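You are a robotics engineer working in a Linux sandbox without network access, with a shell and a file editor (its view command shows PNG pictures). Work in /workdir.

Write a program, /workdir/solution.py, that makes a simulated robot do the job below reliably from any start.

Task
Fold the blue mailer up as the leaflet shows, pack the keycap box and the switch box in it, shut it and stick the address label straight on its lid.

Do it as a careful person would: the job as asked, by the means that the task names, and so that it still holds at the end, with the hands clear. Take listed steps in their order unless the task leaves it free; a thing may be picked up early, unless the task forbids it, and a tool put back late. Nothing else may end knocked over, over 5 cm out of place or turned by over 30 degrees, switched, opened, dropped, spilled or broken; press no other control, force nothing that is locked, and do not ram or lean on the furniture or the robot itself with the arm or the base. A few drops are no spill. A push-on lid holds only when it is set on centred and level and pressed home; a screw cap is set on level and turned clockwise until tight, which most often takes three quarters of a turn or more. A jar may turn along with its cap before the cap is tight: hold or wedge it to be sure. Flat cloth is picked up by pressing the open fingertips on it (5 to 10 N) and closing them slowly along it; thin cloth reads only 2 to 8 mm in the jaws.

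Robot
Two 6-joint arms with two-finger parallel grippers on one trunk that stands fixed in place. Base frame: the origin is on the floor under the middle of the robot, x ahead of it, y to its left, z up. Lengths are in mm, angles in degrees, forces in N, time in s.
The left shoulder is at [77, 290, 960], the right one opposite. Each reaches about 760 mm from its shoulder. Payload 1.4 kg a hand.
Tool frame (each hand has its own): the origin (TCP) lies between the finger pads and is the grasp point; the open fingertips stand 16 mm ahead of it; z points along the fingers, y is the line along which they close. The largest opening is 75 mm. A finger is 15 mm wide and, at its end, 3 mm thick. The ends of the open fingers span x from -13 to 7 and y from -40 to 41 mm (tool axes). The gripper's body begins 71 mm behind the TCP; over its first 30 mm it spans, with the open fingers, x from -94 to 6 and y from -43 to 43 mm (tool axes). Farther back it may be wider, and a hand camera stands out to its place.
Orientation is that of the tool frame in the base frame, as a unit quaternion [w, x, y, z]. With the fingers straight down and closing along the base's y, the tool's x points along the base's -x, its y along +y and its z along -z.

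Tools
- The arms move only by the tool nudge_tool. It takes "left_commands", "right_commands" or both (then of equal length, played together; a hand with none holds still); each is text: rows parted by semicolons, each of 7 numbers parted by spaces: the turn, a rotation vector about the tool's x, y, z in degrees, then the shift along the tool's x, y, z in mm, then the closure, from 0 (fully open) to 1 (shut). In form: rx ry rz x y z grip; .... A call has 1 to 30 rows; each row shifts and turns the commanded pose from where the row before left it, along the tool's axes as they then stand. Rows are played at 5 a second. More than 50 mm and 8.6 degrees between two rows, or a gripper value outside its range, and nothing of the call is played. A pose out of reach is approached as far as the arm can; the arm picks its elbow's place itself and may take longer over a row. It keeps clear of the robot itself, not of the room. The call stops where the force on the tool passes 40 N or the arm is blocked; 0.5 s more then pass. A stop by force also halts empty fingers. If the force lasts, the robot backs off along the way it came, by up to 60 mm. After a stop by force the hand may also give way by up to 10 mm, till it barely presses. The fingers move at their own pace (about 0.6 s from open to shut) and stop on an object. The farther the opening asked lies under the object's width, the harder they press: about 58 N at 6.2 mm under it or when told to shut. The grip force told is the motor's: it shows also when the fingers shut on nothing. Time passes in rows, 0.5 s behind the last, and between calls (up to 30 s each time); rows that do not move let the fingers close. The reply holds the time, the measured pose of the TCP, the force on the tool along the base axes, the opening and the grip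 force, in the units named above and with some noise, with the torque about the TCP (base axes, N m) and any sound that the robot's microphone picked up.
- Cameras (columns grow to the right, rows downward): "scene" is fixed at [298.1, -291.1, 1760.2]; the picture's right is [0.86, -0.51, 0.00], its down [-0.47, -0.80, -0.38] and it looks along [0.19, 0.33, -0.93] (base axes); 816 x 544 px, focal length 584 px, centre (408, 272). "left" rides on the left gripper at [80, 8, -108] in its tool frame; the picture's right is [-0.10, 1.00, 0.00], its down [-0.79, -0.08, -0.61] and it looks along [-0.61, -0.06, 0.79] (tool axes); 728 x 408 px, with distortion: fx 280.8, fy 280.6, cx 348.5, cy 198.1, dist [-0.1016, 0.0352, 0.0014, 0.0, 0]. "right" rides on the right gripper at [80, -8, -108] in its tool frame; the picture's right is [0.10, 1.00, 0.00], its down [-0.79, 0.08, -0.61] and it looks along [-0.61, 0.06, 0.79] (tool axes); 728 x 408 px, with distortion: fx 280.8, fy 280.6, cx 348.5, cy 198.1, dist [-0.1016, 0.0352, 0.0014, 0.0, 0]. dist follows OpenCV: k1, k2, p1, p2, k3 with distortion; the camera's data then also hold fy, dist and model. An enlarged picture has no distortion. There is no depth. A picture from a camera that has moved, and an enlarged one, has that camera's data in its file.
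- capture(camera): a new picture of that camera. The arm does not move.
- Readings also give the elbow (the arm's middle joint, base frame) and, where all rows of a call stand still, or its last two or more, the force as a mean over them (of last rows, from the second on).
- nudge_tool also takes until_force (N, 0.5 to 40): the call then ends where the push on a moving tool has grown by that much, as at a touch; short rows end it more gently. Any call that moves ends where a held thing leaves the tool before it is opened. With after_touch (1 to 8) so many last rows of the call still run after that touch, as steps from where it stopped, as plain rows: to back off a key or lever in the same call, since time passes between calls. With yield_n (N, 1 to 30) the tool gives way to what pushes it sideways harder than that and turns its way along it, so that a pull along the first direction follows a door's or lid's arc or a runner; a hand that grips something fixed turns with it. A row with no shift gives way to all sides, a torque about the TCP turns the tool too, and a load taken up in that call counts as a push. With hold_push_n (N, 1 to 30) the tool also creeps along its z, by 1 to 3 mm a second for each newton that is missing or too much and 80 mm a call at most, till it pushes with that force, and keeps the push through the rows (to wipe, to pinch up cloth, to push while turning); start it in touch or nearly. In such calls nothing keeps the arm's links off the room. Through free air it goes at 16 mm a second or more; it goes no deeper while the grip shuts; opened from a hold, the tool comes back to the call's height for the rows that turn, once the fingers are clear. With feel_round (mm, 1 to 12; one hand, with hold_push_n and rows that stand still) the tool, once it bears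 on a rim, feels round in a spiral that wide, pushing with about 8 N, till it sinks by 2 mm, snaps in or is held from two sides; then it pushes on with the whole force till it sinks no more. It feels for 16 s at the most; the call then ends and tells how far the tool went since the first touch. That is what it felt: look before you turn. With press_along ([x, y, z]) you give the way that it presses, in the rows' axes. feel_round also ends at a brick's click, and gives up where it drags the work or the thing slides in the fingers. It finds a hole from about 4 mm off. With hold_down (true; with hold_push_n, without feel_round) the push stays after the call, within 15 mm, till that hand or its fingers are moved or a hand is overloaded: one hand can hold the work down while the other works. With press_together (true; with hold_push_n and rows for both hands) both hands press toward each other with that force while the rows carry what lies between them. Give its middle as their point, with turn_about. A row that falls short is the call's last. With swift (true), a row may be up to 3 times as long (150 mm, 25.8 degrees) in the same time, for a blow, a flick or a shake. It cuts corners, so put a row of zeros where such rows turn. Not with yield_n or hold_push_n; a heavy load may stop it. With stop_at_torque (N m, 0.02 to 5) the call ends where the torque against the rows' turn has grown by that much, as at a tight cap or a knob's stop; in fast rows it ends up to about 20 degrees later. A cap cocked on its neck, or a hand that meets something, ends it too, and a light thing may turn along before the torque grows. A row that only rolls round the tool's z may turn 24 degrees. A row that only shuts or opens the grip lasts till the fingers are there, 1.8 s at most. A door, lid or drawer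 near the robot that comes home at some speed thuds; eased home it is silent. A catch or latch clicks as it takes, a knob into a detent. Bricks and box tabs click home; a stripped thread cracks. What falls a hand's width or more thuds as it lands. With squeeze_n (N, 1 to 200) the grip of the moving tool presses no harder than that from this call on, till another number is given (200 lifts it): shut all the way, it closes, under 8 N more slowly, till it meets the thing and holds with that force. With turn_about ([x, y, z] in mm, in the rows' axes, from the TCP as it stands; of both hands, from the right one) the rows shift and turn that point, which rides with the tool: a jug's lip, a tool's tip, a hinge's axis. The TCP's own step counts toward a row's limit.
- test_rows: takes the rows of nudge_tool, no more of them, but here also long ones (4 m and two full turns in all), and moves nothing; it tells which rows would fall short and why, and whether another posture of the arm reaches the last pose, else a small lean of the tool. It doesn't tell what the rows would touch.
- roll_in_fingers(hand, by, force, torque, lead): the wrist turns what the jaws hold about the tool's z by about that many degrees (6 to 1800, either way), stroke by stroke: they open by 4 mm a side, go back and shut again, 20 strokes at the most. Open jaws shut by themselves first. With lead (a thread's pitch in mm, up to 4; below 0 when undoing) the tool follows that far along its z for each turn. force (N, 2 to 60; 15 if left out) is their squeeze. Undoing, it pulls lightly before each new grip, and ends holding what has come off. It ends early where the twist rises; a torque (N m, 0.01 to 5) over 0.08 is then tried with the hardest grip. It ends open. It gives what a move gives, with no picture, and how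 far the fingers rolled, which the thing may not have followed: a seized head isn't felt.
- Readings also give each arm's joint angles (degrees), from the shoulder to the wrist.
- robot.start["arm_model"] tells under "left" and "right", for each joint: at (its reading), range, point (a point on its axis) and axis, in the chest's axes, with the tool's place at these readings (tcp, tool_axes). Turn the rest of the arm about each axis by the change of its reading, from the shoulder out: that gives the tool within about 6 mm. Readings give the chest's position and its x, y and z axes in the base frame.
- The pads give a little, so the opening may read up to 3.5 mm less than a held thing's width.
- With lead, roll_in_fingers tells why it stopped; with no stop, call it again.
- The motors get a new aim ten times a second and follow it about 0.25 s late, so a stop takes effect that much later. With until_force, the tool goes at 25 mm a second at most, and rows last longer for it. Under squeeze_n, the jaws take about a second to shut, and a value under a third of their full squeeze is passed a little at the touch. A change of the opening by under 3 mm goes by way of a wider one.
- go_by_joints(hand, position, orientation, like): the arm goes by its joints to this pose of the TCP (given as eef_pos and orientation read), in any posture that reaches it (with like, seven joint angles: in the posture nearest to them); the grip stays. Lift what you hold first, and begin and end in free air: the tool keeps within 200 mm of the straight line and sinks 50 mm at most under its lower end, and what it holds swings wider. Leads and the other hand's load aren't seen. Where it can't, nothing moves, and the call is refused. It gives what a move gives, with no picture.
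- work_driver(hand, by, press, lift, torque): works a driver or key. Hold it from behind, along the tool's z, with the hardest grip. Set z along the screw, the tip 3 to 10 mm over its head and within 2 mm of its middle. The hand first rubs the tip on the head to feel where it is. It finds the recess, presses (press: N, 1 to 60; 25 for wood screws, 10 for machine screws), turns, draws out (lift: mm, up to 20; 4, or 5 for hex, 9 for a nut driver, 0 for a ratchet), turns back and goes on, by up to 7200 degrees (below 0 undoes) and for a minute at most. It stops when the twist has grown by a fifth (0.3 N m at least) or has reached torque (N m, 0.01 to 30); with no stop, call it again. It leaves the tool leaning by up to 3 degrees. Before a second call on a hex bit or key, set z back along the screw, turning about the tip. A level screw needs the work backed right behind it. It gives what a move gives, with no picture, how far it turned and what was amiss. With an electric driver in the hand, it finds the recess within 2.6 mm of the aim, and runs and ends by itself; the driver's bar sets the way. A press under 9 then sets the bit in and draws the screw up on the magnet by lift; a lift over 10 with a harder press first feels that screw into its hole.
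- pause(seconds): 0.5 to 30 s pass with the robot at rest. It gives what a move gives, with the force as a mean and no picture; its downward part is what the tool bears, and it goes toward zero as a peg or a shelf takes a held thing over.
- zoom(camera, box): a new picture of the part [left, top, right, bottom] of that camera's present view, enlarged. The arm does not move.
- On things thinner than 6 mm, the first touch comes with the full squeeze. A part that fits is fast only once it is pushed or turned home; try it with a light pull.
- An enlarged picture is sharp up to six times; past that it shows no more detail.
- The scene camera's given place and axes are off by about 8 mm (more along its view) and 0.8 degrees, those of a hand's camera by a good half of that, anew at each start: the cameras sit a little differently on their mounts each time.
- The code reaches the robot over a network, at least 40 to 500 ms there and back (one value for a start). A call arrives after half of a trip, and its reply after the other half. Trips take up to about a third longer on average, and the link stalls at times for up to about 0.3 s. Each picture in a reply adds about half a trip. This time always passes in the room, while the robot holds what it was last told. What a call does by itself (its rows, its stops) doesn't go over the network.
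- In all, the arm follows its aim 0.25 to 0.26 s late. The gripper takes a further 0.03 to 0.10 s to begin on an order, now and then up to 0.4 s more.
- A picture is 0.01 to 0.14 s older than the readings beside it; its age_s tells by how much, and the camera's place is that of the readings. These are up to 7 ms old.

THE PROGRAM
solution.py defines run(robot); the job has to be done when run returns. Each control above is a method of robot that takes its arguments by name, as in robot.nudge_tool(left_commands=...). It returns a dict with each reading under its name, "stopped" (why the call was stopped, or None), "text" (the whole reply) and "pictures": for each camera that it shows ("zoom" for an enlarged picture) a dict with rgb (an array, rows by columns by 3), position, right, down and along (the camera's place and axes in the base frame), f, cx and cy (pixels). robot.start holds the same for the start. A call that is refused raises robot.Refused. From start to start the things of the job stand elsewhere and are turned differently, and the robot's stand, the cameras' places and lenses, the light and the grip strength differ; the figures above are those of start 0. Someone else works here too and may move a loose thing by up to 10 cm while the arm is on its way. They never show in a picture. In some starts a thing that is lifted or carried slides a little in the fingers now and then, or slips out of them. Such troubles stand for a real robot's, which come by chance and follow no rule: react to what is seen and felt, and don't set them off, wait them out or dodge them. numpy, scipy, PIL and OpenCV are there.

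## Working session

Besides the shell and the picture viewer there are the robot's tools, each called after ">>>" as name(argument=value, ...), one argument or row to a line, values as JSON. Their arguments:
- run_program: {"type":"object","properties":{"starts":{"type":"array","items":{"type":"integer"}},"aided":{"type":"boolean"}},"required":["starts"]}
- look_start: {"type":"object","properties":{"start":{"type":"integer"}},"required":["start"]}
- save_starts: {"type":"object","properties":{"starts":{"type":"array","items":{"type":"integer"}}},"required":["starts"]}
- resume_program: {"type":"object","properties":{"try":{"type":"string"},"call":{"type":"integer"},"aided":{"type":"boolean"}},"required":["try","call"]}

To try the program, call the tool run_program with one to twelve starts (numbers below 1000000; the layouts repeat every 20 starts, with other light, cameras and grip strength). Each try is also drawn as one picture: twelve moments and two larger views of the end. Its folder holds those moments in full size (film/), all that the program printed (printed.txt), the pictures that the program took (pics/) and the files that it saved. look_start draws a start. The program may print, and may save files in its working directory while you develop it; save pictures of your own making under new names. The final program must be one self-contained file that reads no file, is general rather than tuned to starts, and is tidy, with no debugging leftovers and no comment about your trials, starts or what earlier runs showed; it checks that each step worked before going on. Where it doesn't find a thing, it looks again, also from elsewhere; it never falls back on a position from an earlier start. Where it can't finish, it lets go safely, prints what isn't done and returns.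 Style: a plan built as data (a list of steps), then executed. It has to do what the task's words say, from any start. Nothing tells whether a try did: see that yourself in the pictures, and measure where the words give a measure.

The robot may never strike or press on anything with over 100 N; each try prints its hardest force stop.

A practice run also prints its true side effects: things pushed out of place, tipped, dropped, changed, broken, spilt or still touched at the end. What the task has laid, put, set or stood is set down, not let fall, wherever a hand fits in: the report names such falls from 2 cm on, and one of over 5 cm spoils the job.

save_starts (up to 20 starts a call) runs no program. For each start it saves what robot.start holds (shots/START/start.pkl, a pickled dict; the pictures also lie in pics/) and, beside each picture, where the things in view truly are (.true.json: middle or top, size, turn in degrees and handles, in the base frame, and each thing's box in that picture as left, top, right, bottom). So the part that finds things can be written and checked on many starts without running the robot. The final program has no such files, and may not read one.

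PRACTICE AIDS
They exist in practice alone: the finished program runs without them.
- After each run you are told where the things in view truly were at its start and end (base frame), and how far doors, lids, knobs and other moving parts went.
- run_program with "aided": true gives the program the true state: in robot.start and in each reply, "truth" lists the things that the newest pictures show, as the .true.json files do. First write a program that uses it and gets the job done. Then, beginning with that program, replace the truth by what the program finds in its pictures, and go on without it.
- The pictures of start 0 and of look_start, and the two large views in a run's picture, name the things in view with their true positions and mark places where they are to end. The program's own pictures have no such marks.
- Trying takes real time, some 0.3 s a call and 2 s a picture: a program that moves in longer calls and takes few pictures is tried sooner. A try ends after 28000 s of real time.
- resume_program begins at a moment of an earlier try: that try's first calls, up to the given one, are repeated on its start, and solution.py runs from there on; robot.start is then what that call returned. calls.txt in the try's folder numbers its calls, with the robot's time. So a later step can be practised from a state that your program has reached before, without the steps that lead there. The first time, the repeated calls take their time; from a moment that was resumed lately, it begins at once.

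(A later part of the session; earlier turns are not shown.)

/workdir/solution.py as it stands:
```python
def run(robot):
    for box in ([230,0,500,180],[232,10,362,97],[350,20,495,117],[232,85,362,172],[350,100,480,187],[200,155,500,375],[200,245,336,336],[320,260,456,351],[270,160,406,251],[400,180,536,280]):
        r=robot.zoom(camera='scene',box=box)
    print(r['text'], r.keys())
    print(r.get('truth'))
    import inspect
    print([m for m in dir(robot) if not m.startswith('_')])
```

View /workdir/tmp/a.png

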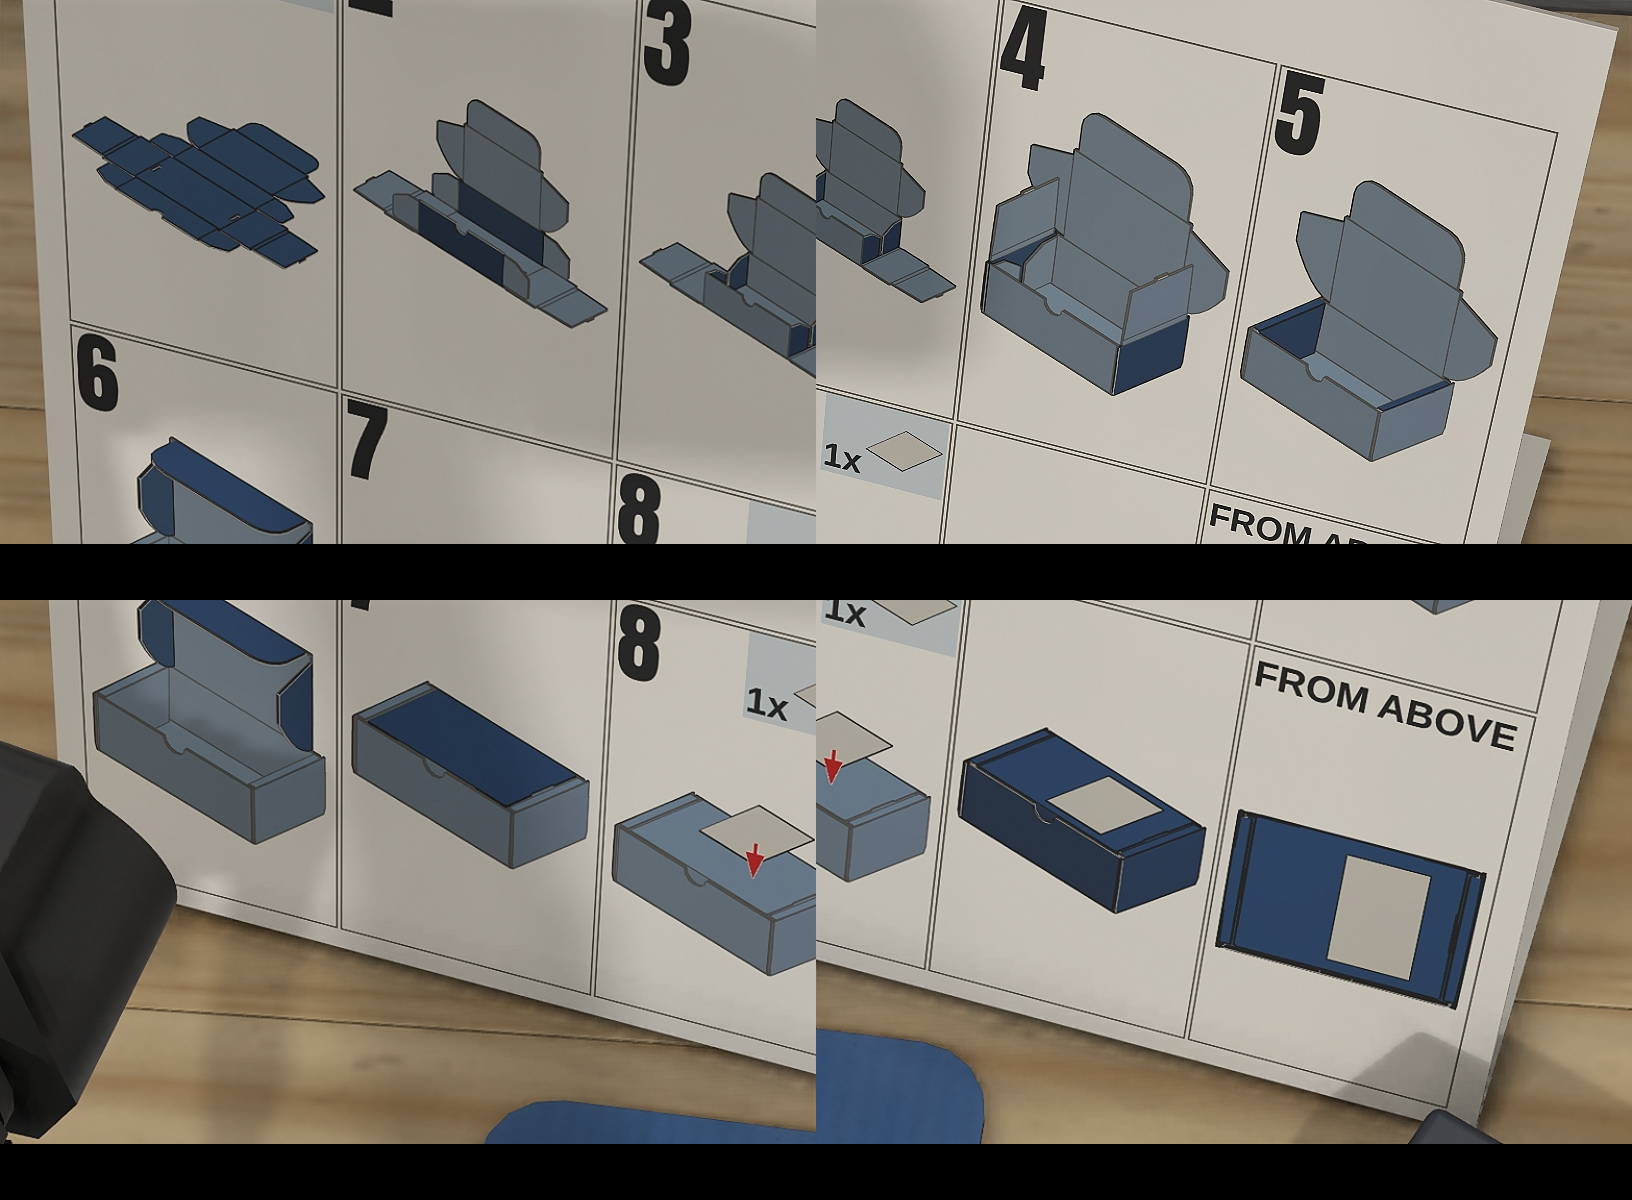

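View /workdir/tmp/b.png

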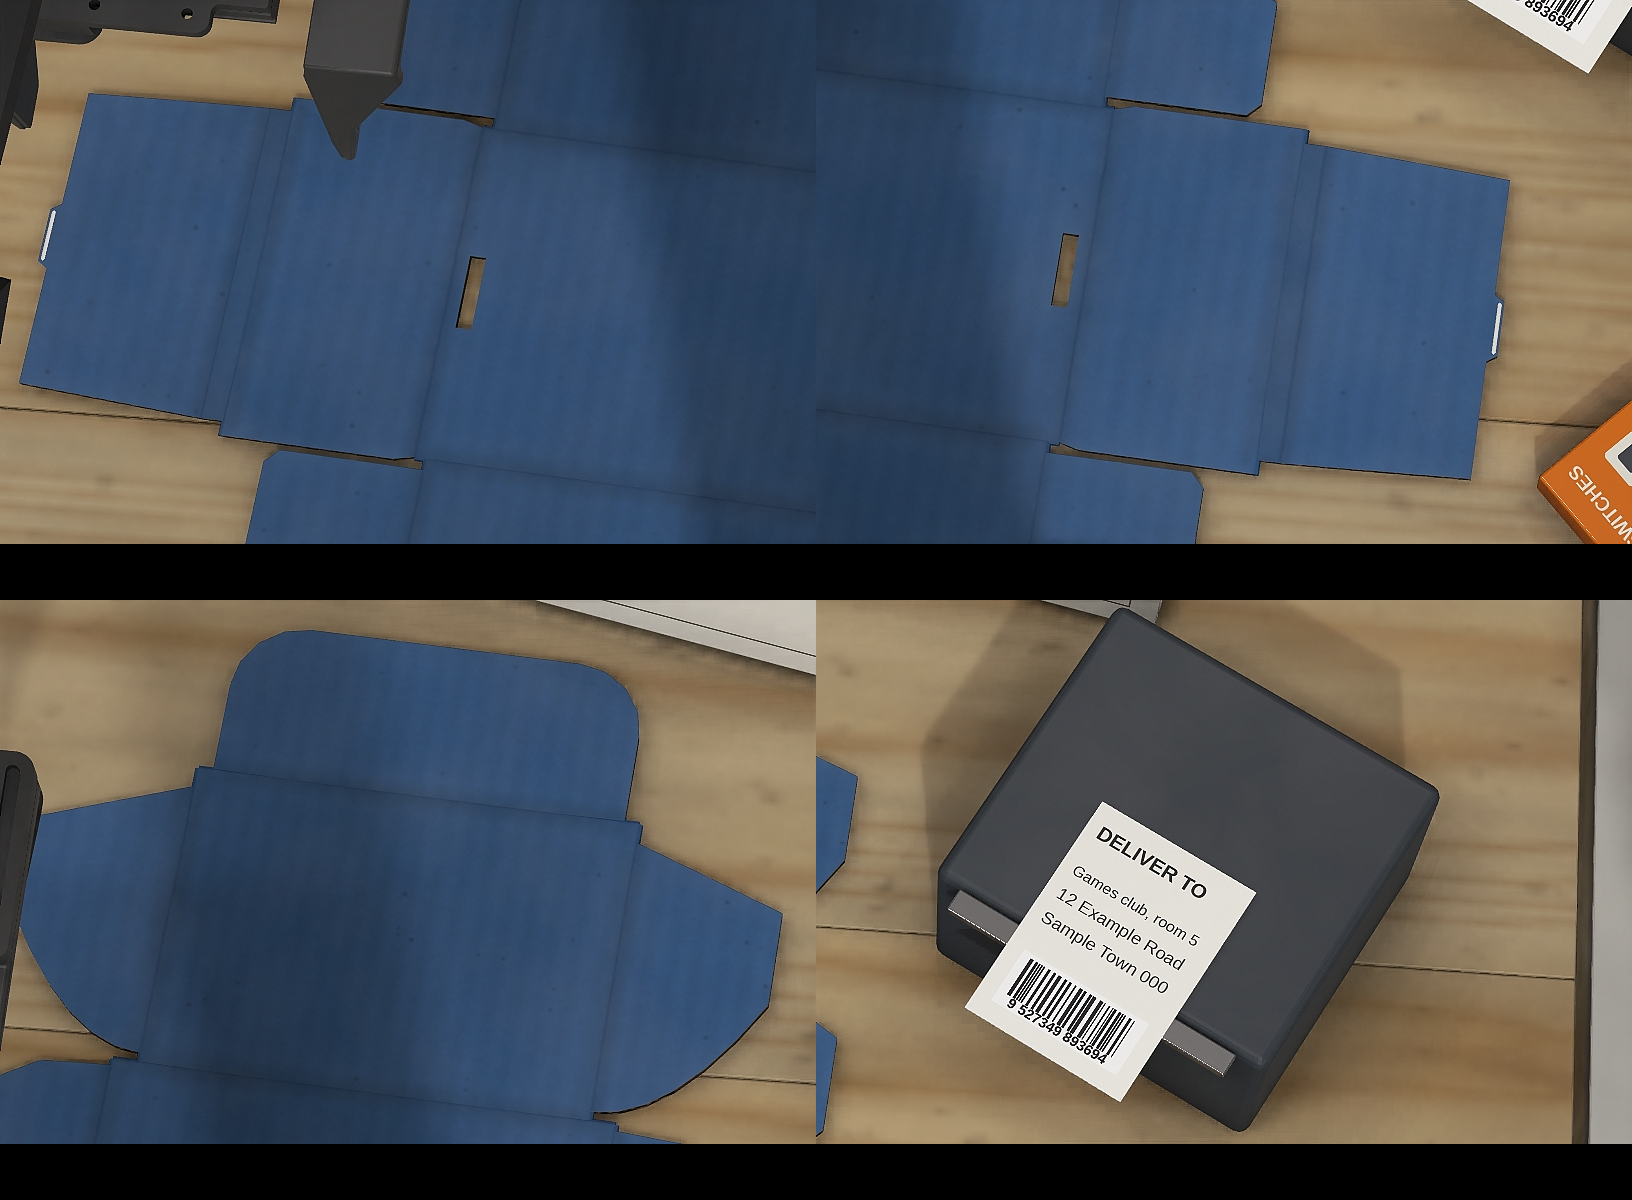

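```bash
cd /workdir; pip list 2>/dev/null | head -50; which gcc g++ cc; cat > tmp/geo.py <<'E'
import json,numpy as np,collections
A=collections.defaultdict(list)
for s in range(20):
    T={}
    for c in ['scene','left','right']:
        for t in json.load(open(f'shots/{s}/pics/000_{c}.true.json'))['things']: T[t['name']]=t
    m=T['blue mailer']; c=np.array(m['centre']); a=np.radians(m['yaw'])
    if 'blue mailer left inner wall' in T and 'blue mailer right inner wall' in T:
        d=np.array(T['blue mailer right inner wall']['centre'])-T['blue mailer left inner wall']['centre']; a=np.arctan2(d[1],d[0])
    R=np.array([[np.cos(a),np.sin(a),0],[-np.sin(a),np.cos(a),0],[0,0,1]])
    for n,t in T.items():
        if 'pivot' in t: A[n].append(np.r_[R@(t['pivot']-c),R@(t['centre']-c),R@t['axis'],t['shut_open']])
    if 'label feeder' in T:
        f=T['label feeder'];l=T['address label'];a=np.radians(f['yaw']);R=np.array([[np.cos(a),np.sin(a),0],[-np.sin(a),np.cos(a),0],[0,0,1]])
        print('label in feeder',(R@(np.array(l['centre'])-f['centre'])).round(1),f['yaw'],l['yaw'])
np.set_printoptions(suppress=True,linewidth=200)
for n in sorted(A): print(n[12:],len(A[n]),np.mean(A[n],0).round(1))
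E
python3 tmp/geo.py
```

```text
label in feeder [ -0.3 -42.2  38. ] -121.0 -121.0
label in feeder [  0.8 -43.4  38. ] -120.0 -120.0
label in feeder [ -0.8 -42.9  38. ] -101.0 -101.0
label in feeder [ -0.  -43.1  38. ] -86.0 -86.0
label in feeder [  0.3 -43.   38. ] -93.0 -93.0
label in feeder [  0.  -43.5  38. ] -67.0 -67.0
label in feeder [  0.2 -42.7  38. ] -74.0 -74.0
label in feeder [  0.2 -43.2  38. ] -85.0 -85.0
label in feeder [  1.  -42.7  38. ] -75.0 -75.0
back wall 15 [ 0.1 50.4  0.   0.1 79.1  0.   1.  -0.   0.  90.   0. ]
front wall 13 [  0.1 -50.5  -0.1   0.  -78.7  -0.1  -1.    0.    0.   90.    0. ]
left back ear 16 [-76.7  79.8   0.  -98.7  77.6   0.    0.    1.    0.   90.    0. ]
left front ear 18 [-76.8 -79.8  -0.1 -98.9 -77.4  -0.1   0.    1.    0.   90.    0. ]
left inner wall 17 [-144.     0.1    0.  -171.8   -0.1    0.     0.     1.     0.    90.     0. ]
left lid wing 11 [-69.  154.8  -0.1 -89.5 156.6  -0.1   0.    1.    0.   90.    0. ]
left outer wall 20 [ -80.3    0.1   -0.  -108.9   -0.     0.     0.     1.     0.    90.     0. ]
left wall top 18 [-137.3    0.1    0.  -140.7   -0.     0.     0.     1.     0.    90.     0. ]
lid 3 [ -0.1 107.3   0.   -0.4 156.6   0.    1.    0.    0.   90.    0. ]
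right back ear 12 [76.9 79.9  0.  98.9 77.6  0.  -0.  -1.   0.  90.   0. ]
right front ear 13 [ 76.9 -80.    0.   98.9 -77.6   0.   -0.   -1.    0.   90.    0. ]
right inner wall 17 [144.1  -0.2   0.  171.9  -0.1   0.   -0.   -1.    0.   90.    0. ]
right lid wing 3 [ 69.2 154.9   0.   89.3 156.8   0.   -0.   -1.    0.   90.    0. ]
right outer wall 15 [ 80.2  -0.    0.  109.   -0.1   0.1  -0.   -1.    0.   90.    0. ]
right wall top 17 [137.3  -0.2   0.1 140.7  -0.1   0.1  -0.   -1.    0.   90.    0. ]
tuck flap 1 [ -0.6 204.8   0.   -0.8 229.5   0.    1.    0.    0.   90.    0. ]which: no gcc in (/usr/local/sbin:/usr/local/bin:/usr/sbin:/usr/bin:/sbin:/bin)
which: no g++ in (/usr/local/sbin:/usr/local/bin:/usr/sbin:/usr/bin:/sbin:/bin)
which: no cc in (/usr/local/sbin:/usr/local/bin:/usr/sbin:/usr/bin:/sbin:/bin)
```

View /workdir/runs/002_start7/film.png

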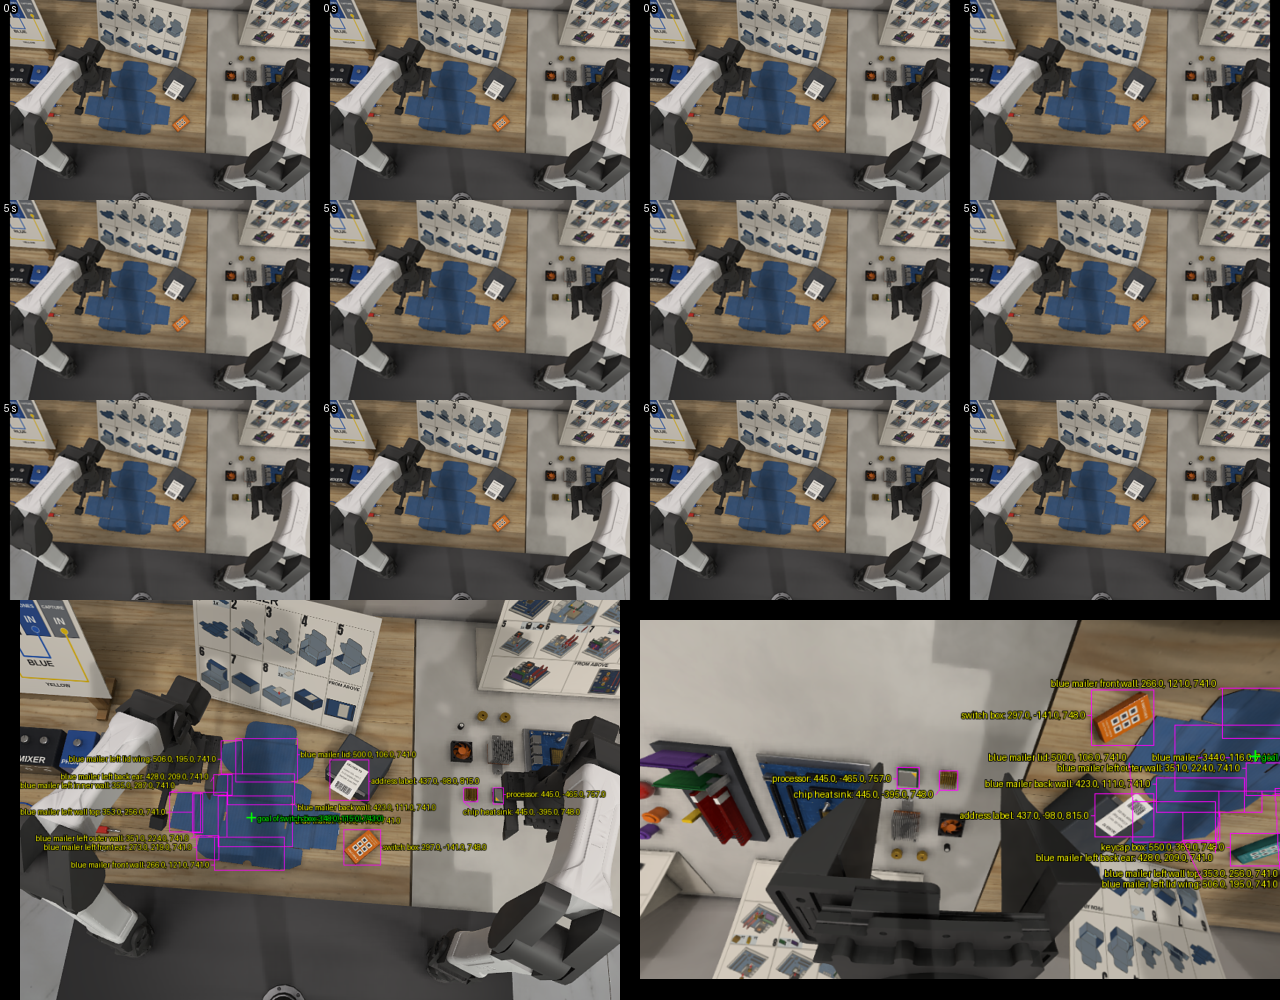

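```bash
cd /workdir; cat > tmp/rect.py <<'E'
import json,numpy as np,cv2
a=np.radians(-93.7);c=np.array([344,116,742.5]);R=np.array([[np.cos(a),-np.sin(a),0],[np.sin(a),np.cos(a),0],[0,0,1]])
S=3.5
U,V=np.meshgrid(np.arange(-220,220,1/S),np.arange(280,-140,-1/S))
P=np.stack([U,V,0*U],-1)@R.T+c
out=np.zeros(U.shape+(3,),np.uint8)
for k in [6,7,8,9]:
    j=json.load(open(f'runs/002_start7/pics/{k:03d}_zoom.json'));im=cv2.imread(f'runs/002_start7/pics/{k:03d}_zoom.png')
    D=P-j['position'];z=D@j['along'];x=(D@j['right']/z*j['f']+j['cx']).astype('f');y=(D@j['down']/z*j['f']+j['cy']).astype('f')
    w=cv2.remap(im,x-.5,y-.5,cv2.INTER_LINEAR);m=(x>2)&(x<814)&(y>2)&(y<542);out[m]=w[m]
cv2.imwrite('tmp/rect.png',out)
f=out.astype(float);m=((f[...,0]-f[...,2])>0).astype(np.uint8)
cs,h=cv2.findContours(m,cv2.RETR_CCOMP,cv2.CHAIN_APPROX_NONE)
cs=sorted(cs,key=cv2.contourArea,reverse=True)
for cc in cs[:6]:
    p=cv2.approxPolyDP(cc,1.6,True)[:,0]
    if cv2.contourArea(cc)>300: print(cv2.contourArea(cc)/S/S,[(round(float(U[0,x]),1),round(float(V[y,0]),1)) for x,y in p][:170])
E
python3 tmp/rect.py
cat > tmp/kin.py <<'E'
import pickle,numpy as np
from scipy.spatial.transform import Rotation as Ro
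np.set_printoptions(suppress=True,linewidth=200,precision=2)
for side in ['left','right']:
  acc=[]
  for s in range(20):
    m=pickle.load(open(f'shots/{s}/start.pkl','rb'))['arm_model'][side]
    P=np.array(m['point']+[m['tcp']]);A=np.array(m['axis']+m['tool_axes'])
    for i in range(7):
        R=Ro.from_rotvec(-np.radians(m['at'][i])*A[i]).as_matrix()
        P[i+1:]=(P[i+1:]-P[i])@R.T+P[i];A[i+1:]=A[i+1:]@R.T
    acc.append(np.r_[P,A])
  print(side);print(np.c_[np.mean(acc,0),np.std(acc,0)])
E
python3 tmp/kin.py
```

```text
89031.38775510204 [(-38.9, 250.6), (-45.1, 246.6), (-50.9, 238.6), (-52.6, 230.6), (-52.6, 203.1), (-53.1, 202.6), (-56.6, 202.6), (-58.0, 201.4), (-58.0, 195.7), (-102.3, 180.0), (-102.3, 153.7), (-101.4, 143.4), (-88.9, 126.3), (-80.6, 118.0), (-71.1, 111.7), (-64.6, 109.1), (-58.3, 108.0), (-58.9, 106.0), (-64.9, 106.0), (-66.0, 104.0), (-67.4, 103.1), (-86.9, 102.0), (-99.4, 94.9), (-99.4, 85.7), (-98.3, 84.3), (-97.4, 66.6), (-95.4, 60.6), (-96.6, 58.3), (-98.6, 59.1), (-97.4, 56.9), (-100.3, 52.9), (-98.9, 52.3), (-66.9, 52.3), (-66.3, 50.0), (-69.7, 49.1), (-75.4, 50.9), (-101.7, 50.9), (-106.3, 43.7), (-105.4, 40.0), (-105.7, 38.3), (-104.9, 37.4), (-104.9, 34.9), (-105.7, 34.3), (-108.0, 34.9), (-111.1, 38.0), (-119.7, 50.9), (-125.7, 50.6), (-126.3, 46.6), (-186.0, 43.7), (-186.3, 10.0), (-189.4, 7.4), (-189.4, -8.0), (-186.6, -10.3), (-186.6, -44.3), (-157.7, -46.6), (-128.0, -47.7), (-126.6, -48.3), (-126.3, -52.0), (-74.9, -52.3), (-71.1, -51.1), (-67.1, -52.0), (-66.9, -53.7), (-67.7, -54.3), (-108.3, -54.0), (-112.0, -58.0), (-112.0, -88.9), (-107.7, -92.0), (-87.1, -103.7), (-68.0, -105.1), (-66.0, -107.1), (-1.7, -107.4), (-0.6, -106.3), (0.3, -102.3), (4.9, -98.0), (8.6, -96.9), (12.0, -97.1), (15.7, -98.6), (18.9, -102.0), (20.6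, -107.1), (22.6, -107.7), (86.0, -107.7), (87.4, -106.0), (106.9, -104.6), (131.4, -90.3), (131.7, -59.1), (127.7, -54.9), (87.4, -54.9), (86.9, -54.3), (87.4, -52.6), (90.6, -51.7), (95.7, -53.1), (146.3, -53.4), (147.1, -49.1), (206.3, -46.3), (206.9, -40.3), (206.9, -12.3), (209.7, -10.0), (210.0, 5.1), (207.1, 8.0), (206.9, 42.3), (147.7, 45.4), (147.1, 46.0), (147.1, 49.1), (146.3, 49.7), (95.1, 50.0), (90.9, 48.6), (87.4, 49.4), (87.7, 51.7), (128.0, 51.4), (132.3, 56.0), (132.3, 87.1), (107.7, 101.4), (88.3, 102.6), (86.6, 105.4), (81.1, 105.4), (80.0, 106.0), (80.6, 108.0), (87.1, 108.9), (92.6, 111.1), (101.4, 116.9), (110.0, 125.1), (120.3, 138.6), (126.3, 148.3), (126.3, 178.3), (80.6, 195.1), (80.6, 200.6), (78.6, 202.3), (74.9, 202.6), (74.9, 230.6), (73.4, 238.0), (68.9, 245.1), (61.4, 250.3), (53.4, 252.0), (-30.9, 252.3)]
3747.2653061224487 [(208.6, 250.0), (205.7, 249.7), (203.4, 246.9), (202.9, 244.0), (158.6, 150.0), (161.1, 128.9), (161.1, 124.0), (163.1, 121.1), (170.3, 118.3), (174.6, 115.7), (176.6, 115.4), (178.0, 117.1), (179.4, 120.3), (180.0, 124.9), (178.9, 126.3), (177.4, 125.7), (175.7, 128.6), (172.6, 128.3), (168.6, 131.4), (162.3, 134.9), (162.0, 136.6), (164.3, 141.7), (165.1, 142.6), (166.6, 142.6), (178.6, 137.4), (184.3, 134.0), (186.0, 134.6), (206.9, 179.4), (208.9, 180.9), (219.7, 175.7), (219.7, 244.3), (216.0, 246.9)]
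288.9795918367347 [(-215.4, -27.4), (-216.3, -27.7), (-216.6, -29.4), (-216.0, -29.7), (-216.9, -30.0), (-214.3, -30.6), (-213.1, -31.7), (-212.3, -31.1), (-212.0, -32.6), (-214.6, -33.4), (-215.1, -34.3), (-215.7, -32.9), (-216.6, -32.9), (-216.0, -34.3), (-218.6, -34.3), (-219.1, -34.9), (-218.3, -38.0), (-218.3, -35.4), (-217.1, -36.6), (-217.1, -35.7), (-216.3, -35.4), (-215.7, -36.3), (-216.3, -37.4), (-215.1, -37.7), (-216.9, -40.3), (-217.4, -39.4), (-218.0, -39.7), (-217.7, -41.1), (-216.9, -41.4), (-217.4, -41.7), (-215.4, -41.4), (-214.3, -43.1), (-216.6, -45.1), (-216.0, -48.0), (-215.1, -47.4), (-215.7, -49.4), (-212.6, -50.0), (-212.6, -50.9), (-214.0, -51.4), (-215.4, -50.6), (-215.1, -52.0), (-214.0, -52.9), (-210.9, -52.6), (-210.9, -53.1), (-208.0, -53.7), (-207.1, -53.4), (-206.9, -51.4), (-207.4, -48.6), (-206.3, -48.0), (-205.4, -49.4), (-204.0, -49.1), (-204.6, -47.1), (-203.7, -46.6), (-203.7, -44.9), (-202.9, -44.9), (-203.1, -44.0), (-204.9, -43.4), (-205.7, -41.7), (-205.1, -41.1), (-204.6, -42.0), (-204.0, -41.4), (-203.4, -42.6), (-203.7, -40.9), (-200.6, -40.9), (-202.6, -38.3), (-202.0, -36.6), (-201.1, -36.6), (-201.1, -35.1), (-203.1, -34.3), (-200.9, -33.4), (-200.9, -32.9), (-199.4, -33.7), (-199.7, -32.9), (-202.3, -33.1), (-203.1, -32.0), (-202.6, -31.1), (-202.3, -31.7), (-199.7, -30.9), (-200.9, -29.1), (-203.1, -30.0), (-203.4, -31.4), (-205.4, -29.7), (-204.9, -28.9), (-205.7, -28.6), (-205.4, -28.0), (-205.7, -28.9), (-205.1, -29.1), (-206.0, -29.4), (-210.9, -27.7), (-210.9, -27.1), (-212.9, -27.4), (-212.0, -28.3), (-212.3, -28.9), (-214.6, -28.6), (-214.6, -27.7)]
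104.36734693877551 [(81.1, 9.4), (84.6, 9.4), (85.4, 8.6), (85.4, -11.4), (84.9, -12.3), (81.1, -12.3), (80.6, -11.7), (80.6, 8.6)]
101.91836734693878 [(-63.7, 10.0), (-60.9, 10.0), (-60.3, 9.1), (-60.3, -9.7), (-61.1, -11.7), (-64.3, -11.7), (-65.1, -10.3), (-65.1, 9.1)]
73.42857142857143 [(-206.0, 55.1), (-205.7, 51.7), (-206.6, 51.1), (-205.1, 49.4), (-206.0, 49.1), (-206.6, 47.7), (-206.0, 46.0), (-206.9, 45.7), (-206.0, 44.9), (-206.9, 44.3), (-206.3, 43.7), (-206.9, 42.6), (-205.1, 41.4), (-206.3, 41.7), (-207.7, 40.3), (-206.9, 39.4), (-206.9, 37.7), (-208.3, 37.1), (-207.4, 37.4), (-204.6, 34.0), (-201.4, 32.0), (-202.3, 44.9)]
left
[[ 60.   300.   -40.9    0.     0.     0.  ]
 [ 80.   299.98  -0.     0.03   0.03   0.  ]
 [ 80.   299.98  -0.     0.03   0.03   0.  ]
 [ 80.   299.97 263.98   0.03   0.03   0.03]
 [ 19.97 299.98 508.98   0.07   0.03   0.05]
 [-19.52 300.   582.97   0.07   0.03   0.06]
 [ 19.97 264.69 582.96   0.07   0.06   0.07]
 [ 63.96 133.71 582.98   0.07   0.06   0.08]
 [  0.     0.    -1.     0.     0.     0.  ]
 [  0.     1.     0.     0.     0.     0.  ]
 [  0.     0.     0.     0.     0.     0.  ]
 [  0.     1.     0.     0.     0.     0.  ]
 [  0.     1.     0.     0.     0.     0.  ]
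 [ -1.     0.    -0.     0.     0.     0.  ]
 [  0.     1.     0.     0.     0.     0.  ]
 [  1.    -0.     0.     0.     0.     0.  ]
 [ -0.     0.     1.     0.     0.     0.  ]
 [ -0.    -1.    -0.     0.     0.     0.  ]]
right
[[  60.   -300.    -40.9     0.      0.      0.  ]
 [  80.   -299.98   -0.      0.03    0.03    0.  ]
 [  80.   -299.98   -0.      0.03    0.03    0.  ]
 [  80.01 -299.98  264.      0.04    0.02    0.03]
 [  20.01 -299.98  509.      0.06    0.04    0.05]
 [ -19.5  -300.    583.      0.07    0.03    0.06]
 [  20.   -264.69  583.      0.08    0.04    0.08]
 [  64.01 -133.7   583.      0.08    0.04    0.06]
 [   0.      0.      1.      0.      0.      0.  ]
 [  -0.      1.      0.      0.      0.      0.  ]
 [   0.      0.      0.      0.      0.      0.  ]
 [  -0.      1.     -0.      0.      0.      0.  ]
 [  -0.      1.     -0.      0.      0.      0.  ]
 [   1.      0.      0.      0.      0.      0.  ]
 [  -0.      1.     -0.      0.      0.      0.  ]
 [   1.      0.      0.      0.      0.      0.  ]
 [   0.     -0.     -1.      0.      0.      0.  ]
 [  -0.      1.     -0.      0.      0.      0.  ]]
```

View /workdir/tmp/rect.png

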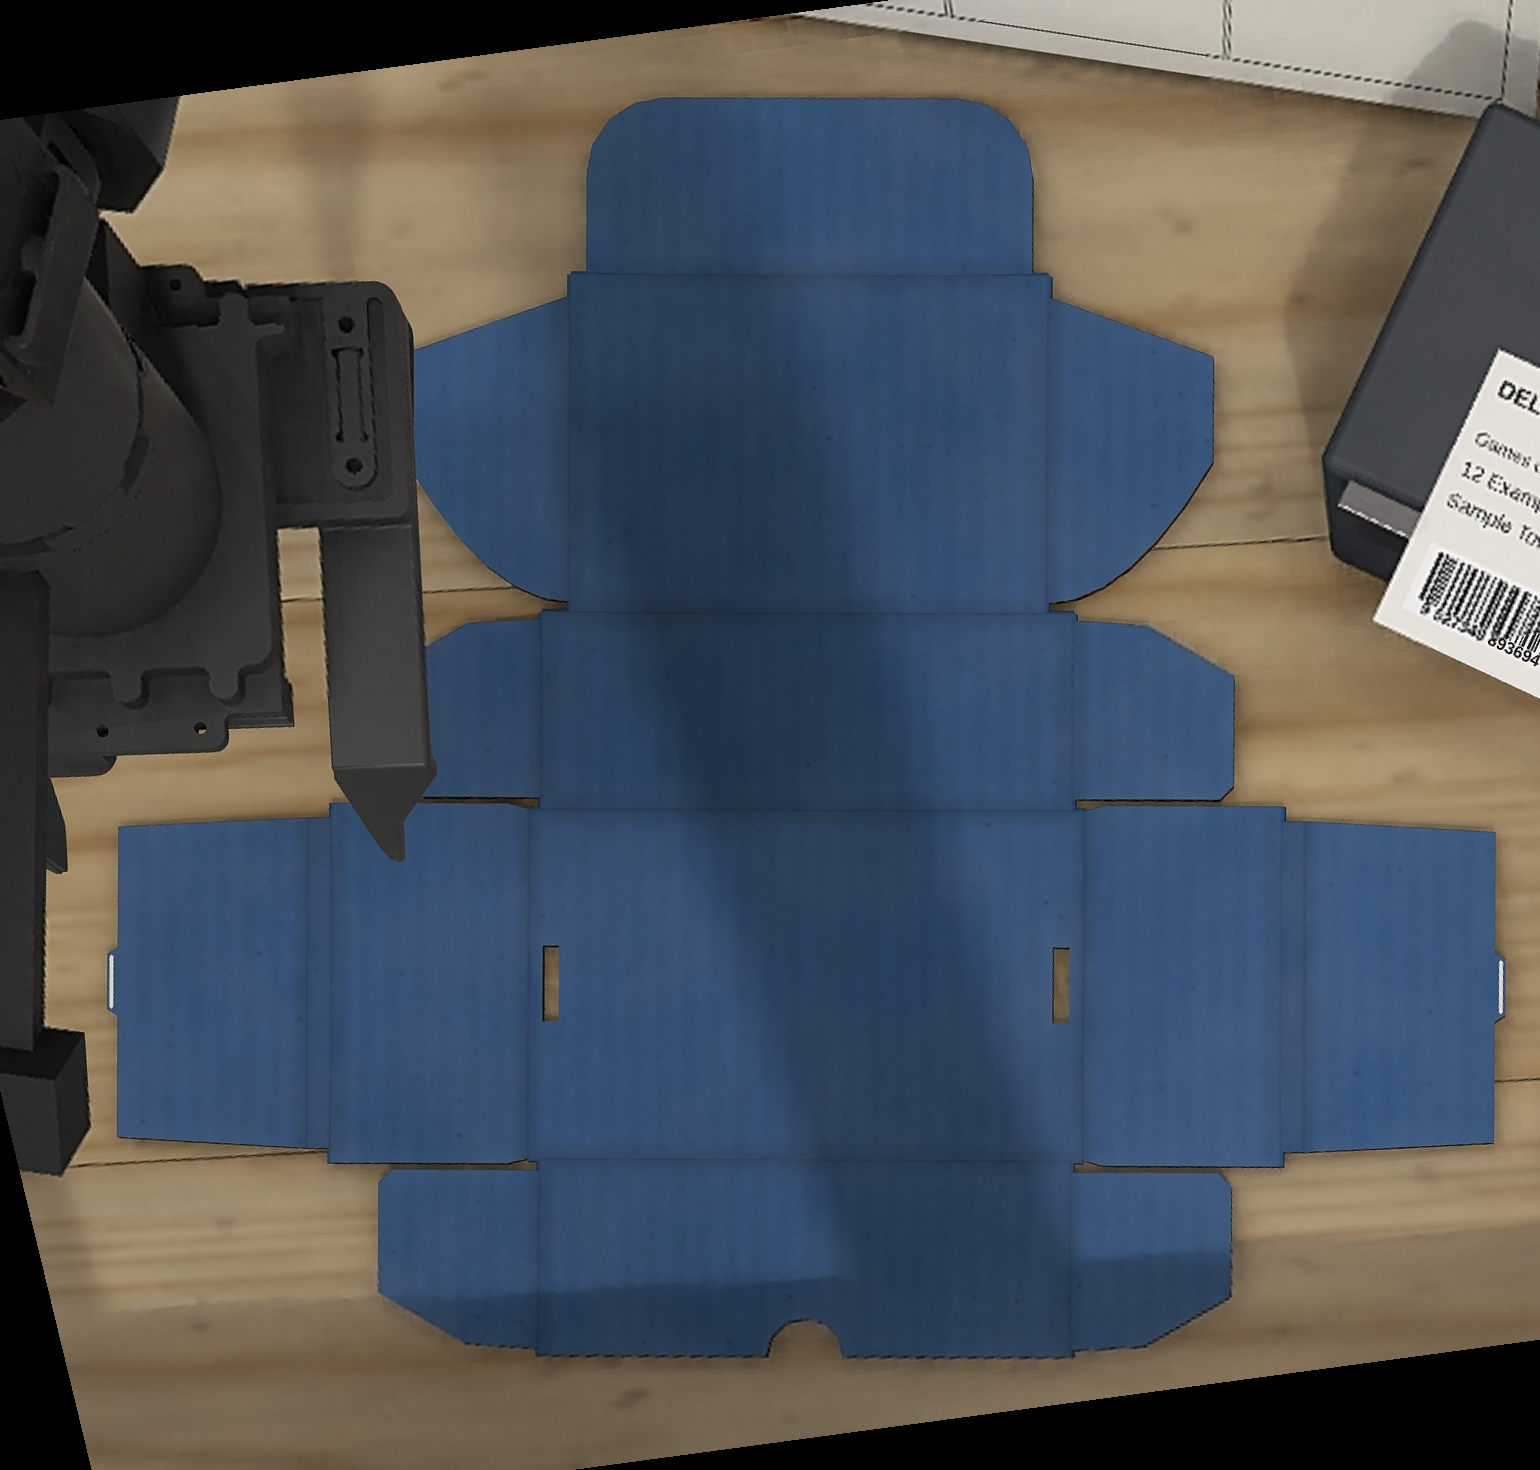

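```bash
cd /workdir; mkdir -p src; cat > src/kin.py <<'E'
import numpy as np
import cv2
from scipy.optimize import least_squares
from scipy.spatial.transform import Rotation

# ---------------------------------------------------------------- poses

def unit(v):
    v = np.asarray(v, float)
    return v / np.linalg.norm(v)


def rot(rotvec_deg):
    return cv2.Rodrigues(np.radians(np.asarray(rotvec_deg, float)))[0]


def rotvec(R):
    return np.degrees(Rotation.from_matrix(R).as_rotvec())


def pose(R=np.eye(3), p=(0, 0, 0)):
    T = np.eye(4)
    T[:3, :3], T[:3, 3] = R, p
    return T


def inv(T):
    return pose(T[:3, :3].T, -T[:3, :3].T @ T[:3, 3])


def apply(T, points):
    return np.asarray(points, float) @ T[:3, :3].T + T[:3, 3]


def hinge(point, axis, degrees):
    """The turn about a line, as a pose."""
    R = rot(np.asarray(axis, float) * degrees)
    return pose(R, np.asarray(point, float) - R @ point)


def blend(A, B, s):
    turn = rot(s * rotvec(A[:3, :3].T @ B[:3, :3]))
    return pose(A[:3, :3] @ turn, (1 - s) * A[:3, 3] + s * B[:3, 3])


def wrap(degrees, period=360.0):
    return (degrees + period / 2) % period - period / 2


# ---------------------------------------------------------------- arm kinematics

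SIGN = {"left": 1, "right": -1}
JOINT_RANGE = np.array([[-148, 173], [-88, 118], [2, 175], [-88, 88], [2, 178], [-118, 118]], float)
CHEST_Z = 960.0


def chain(side):
    """Joint points, joint axes and the tool pose with all six joints at zero."""
    s = SIGN[side]
    points = np.array([[60, 300, 0], [80, 300, 0], [80, 300, 264], [20, 300, 509], [20, 300, 583], [20, 300, 583]], float)
    axes = np.array([[0, 0, -s], [0, 1, 0], [0, 1, 0], [0, 1, 0], [-s, 0, 0], [0, 1, 0]], float)
    tool = pose(np.array([[1, 0, 0], [0, 0, s], [0, -s, 0]], float).T, (64, 133.7 * s, 583 + CHEST_Z))
    return points * (1, s, 1) + (0, 0, CHEST_Z), axes, tool


CHAIN = {side: chain(side) for side in SIGN}


def forward(side, q):
    """The tool pose, the joint points and the joint axes at joint angles q."""
    points, axes, tool = CHAIN[side]
    T, at, along = np.eye(4), [], []
    for point, axis, angle in zip(points, axes, q):
        at.append(apply(T, point))
        along.append(T[:3, :3] @ axis)
        T = T @ hinge(point, axis, angle)
    return T @ tool, np.array(at), np.array(along)


def inverse(side, T):
    """Joint angles for a tool pose, and the least room to a joint's limit in degrees (below 0: out of reach)."""
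    s = SIGN[side]
    x, z = T[:3, 0], T[:3, 2]
    wrist = T[:3, 3] - 44 * x - 166.3 * z - (60, 300 * s, CHEST_Z)
    bearing = np.arctan2(wrist[1], wrist[0])
    out = np.array([np.cos(bearing), np.sin(bearing), 0])
    across = np.array([-out[1], out[0], 0])
    pitch = np.arctan2(z @ out, z[2]) % (2 * np.pi)
    r, h = wrist @ out - 20 - 74 * np.sin(pitch), wrist[2] - 74 * np.cos(pitch)
    upper, fore, kink = 264.0, np.hypot(60, 245), np.arctan2(60, 245)
    cosine = (r * r + h * h - upper ** 2 - fore ** 2) / (2 * upper * fore)
    bend = np.arccos(np.clip(cosine, -1, 1))
    shoulder = np.arctan2(r, h) - np.arctan2(fore * np.sin(bend), upper + fore * np.cos(bend))
    x0 = out * np.cos(pitch) - np.array([0, 0, np.sin(pitch)])
    roll = np.arctan2(np.cross(x0, x) @ z, x0 @ x)
    q = np.degrees([-s * bearing, shoulder, bend + kink, pitch - shoulder - bend - kink,
                    np.arccos(np.clip(-s * (z @ across), -1, 1)), -s * roll])
    stretch = np.degrees(bend) - 12 if cosine < 1 else -12 - 100 * (cosine - 1)
    return q, min(stretch, (q - JOINT_RANGE[:, 0]).min(), (JOINT_RANGE[:, 1] - q).min())


def read_pose(reply, side):
    w, x, y, z = reply[side + "_orientation"]
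    return pose(Rotation.from_quat([x, y, z, w]).as_matrix(), reply[side + "_eef_pos"])


def read_joints(reply, side):
    return np.delete(np.array(reply[side + "_joint angles"], float), 2)
E
cat > tmp/t.py <<'E'
import sys;sys.path.insert(0,'src')
from kin import *
import pickle
np.set_printoptions(suppress=True,linewidth=200,precision=2)
for s in range(4):
  d=pickle.load(open(f'shots/{s}/start.pkl','rb'))
  for side in SIGN:
    T=read_pose(d,side);q=read_joints(d,side);F=forward(side,q)[0]
    p=d['pictures'][side];C=pose(np.c_[p['right'],p['down'],p['along']],p['position'])
    print(F[:3,3]-T[:3,3],rotvec(F[:3,:3].T@T[:3,:3]),inverse(side,T)[0]-q,(inv(F)@C)[:3,3],rotvec((inv(F)@C)[:3,:3]))
E
python3 tmp/t.py
cat > tmp/e1.py <<'E'

import pickle,time,os
def run(robot):
    np.set_printoptions(suppress=True,linewidth=200,precision=1)
    log=[]
    cmd={s:read_pose(robot.start,s) for s in SIGN}
    def go(side,T,grip=0,extra=0,**kw):
        A=cmd[side];n=int(max(np.linalg.norm(T[:3,3]-A[:3,3])/40,np.linalg.norm(rotvec(A[:3,:3].T@T[:3,:3]))/8))+1
        rows=[];P=A
        for i in range(1,n+1):
            Q=blend(A,T,i/n);D=inv(P)@Q;P=Q
            rows.append(' '.join('%.3f'%v for v in [*rotvec(D[:3,:3]),*D[:3,3],grip]))
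        rows+=['0 0 0 0 0 0 %g'%grip]*extra
        t0=time.time()
        r=robot.nudge_tool(**{side+'_commands':';'.join(rows)},**kw);cmd[side]=T
        M=read_pose(r,side)
        print(side,'t',r['t'],'real %.1f'%(time.time()-t0),r['stopped'],list(r['pictures']),'err',M[:3,3]-T[:3,3],rotvec(M[:3,:3]@T[:3,:3].T),'dq',read_joints(r,side)-inverse(side,T)[0],r[side+'_wrist_force'])
        return r
    D=np.diag([-1.,1,-1])
    r=go('left',pose(D,(300,250,900)));print(r['text'])
    for i in range(3): go('left',cmd['left'])
    for d in [(5,0,0),(5,0,0),(-5,0,0),(-5,0,0),(0,5,0),(0,5,0),(0,-5,0),(0,-5,0),(0,0,5),(0,0,5),(0,0,-5),(0,0,-5),(0,0,-50),(0,0,50)]:
        go('left',pose(D,cmd['left'][:3,3]+d),extra=1)
    def zoom_at(p,w):
        c=robot.start['pictures']['scene'];d=np.array(p)-c['position'];z=d@c['along'];u=d@c['right']/z*c['f']+c['cx'];v=d@c['down']/z*c['f']+c['cy']
        r=robot.zoom(camera='scene',box=[int(u-w*.75),int(v-w/2),int(u+w*.75),int(v+w/2)]);log.append(r);return r
    c=robot.start['pictures']['scene'];p=np.array([480,60,1080.]);view=unit(p-c['position'])
    z=unit(np.array([1,-1.,0])-view*(view@[1,-1.,0]))
    for x,g in [(-view,0),(-view,1),(np.cross(view,z),1),(-np.cross(view,z),1)]:
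        T=pose(np.c_[x,np.cross(z,x),z],p);print(inverse('left',T))
        r=go('left',T,g,3);log.append(r)
        r=zoom_at(apply(T,(-20,0,-30)),130);zoom_at(apply(T,(-20,0,-110)),280)
    print(r['text'],r.keys())
    log.append(robot.capture(camera='left'))
    log.append(robot.zoom(camera='left',box=[280,120,440,210]))
    pickle.dump(log,open('log.pkl','wb'))
E
cat src/kin.py tmp/e1.py > solution.py
```

```text
[-0.07 -0.33 -0.  ] [-0.12  0.02 -0.11] [-0.02  0.04 -0.05  0.09  0.09  0.09] [  79.63    8.29 -108.07] [-28.55 -31.32  91.6 ]
[-0.54  0.03  0.1 ] [ 0.04 -0.04  0.04] [ 0.05  0.05 -0.04 -0.07  0.02  0.09] [  79.57   -7.09 -107.53] [-30.61 -27.73  80.98]
[ 0.32 -0.25 -0.13] [-0.06 -0.07  0.  ] [ 0.   -0.13  0.11 -0.03  0.07 -0.  ] [  79.89    7.8  -108.32] [-28.35 -31.38  91.71]
[-0.01 -0.38  0.47] [-0.02  0.07 -0.04] [ 0.02  0.09  0.   -0.06 -0.06 -0.02] [  79.52   -7.64 -107.19] [-30.44 -27.73  81.07]
[ 0.35  0.13 -0.04] [-0.03 -0.01  0.  ] [ 0.07 -0.05  0.05  0.01  0.04  0.07] [  79.86    7.65 -108.01] [-28.53 -31.27  91.79]
[-0.03  0.03 -0.08] [-0.03  0.11 -0.05] [-0.05  0.06 -0.07  0.07 -0.1  -0.1 ] [  79.43   -8.14 -107.44] [-30.58 -27.62  81.11]
[ 0.1  -0.31 -0.03] [-0.08  0.04  0.  ] [-0.01  0.02 -0.02  0.06  0.07 -0.02] [  80.02    8.13 -107.97] [-28.4  -31.28  91.78]
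[-0.16  0.02  0.17] [-0.   -0.07 -0.13] [ 0.01 -0.02  0.05 -0.1   0.04 -0.11] [  80.19   -7.67 -107.39] [-30.5  -27.73  81.04]
```

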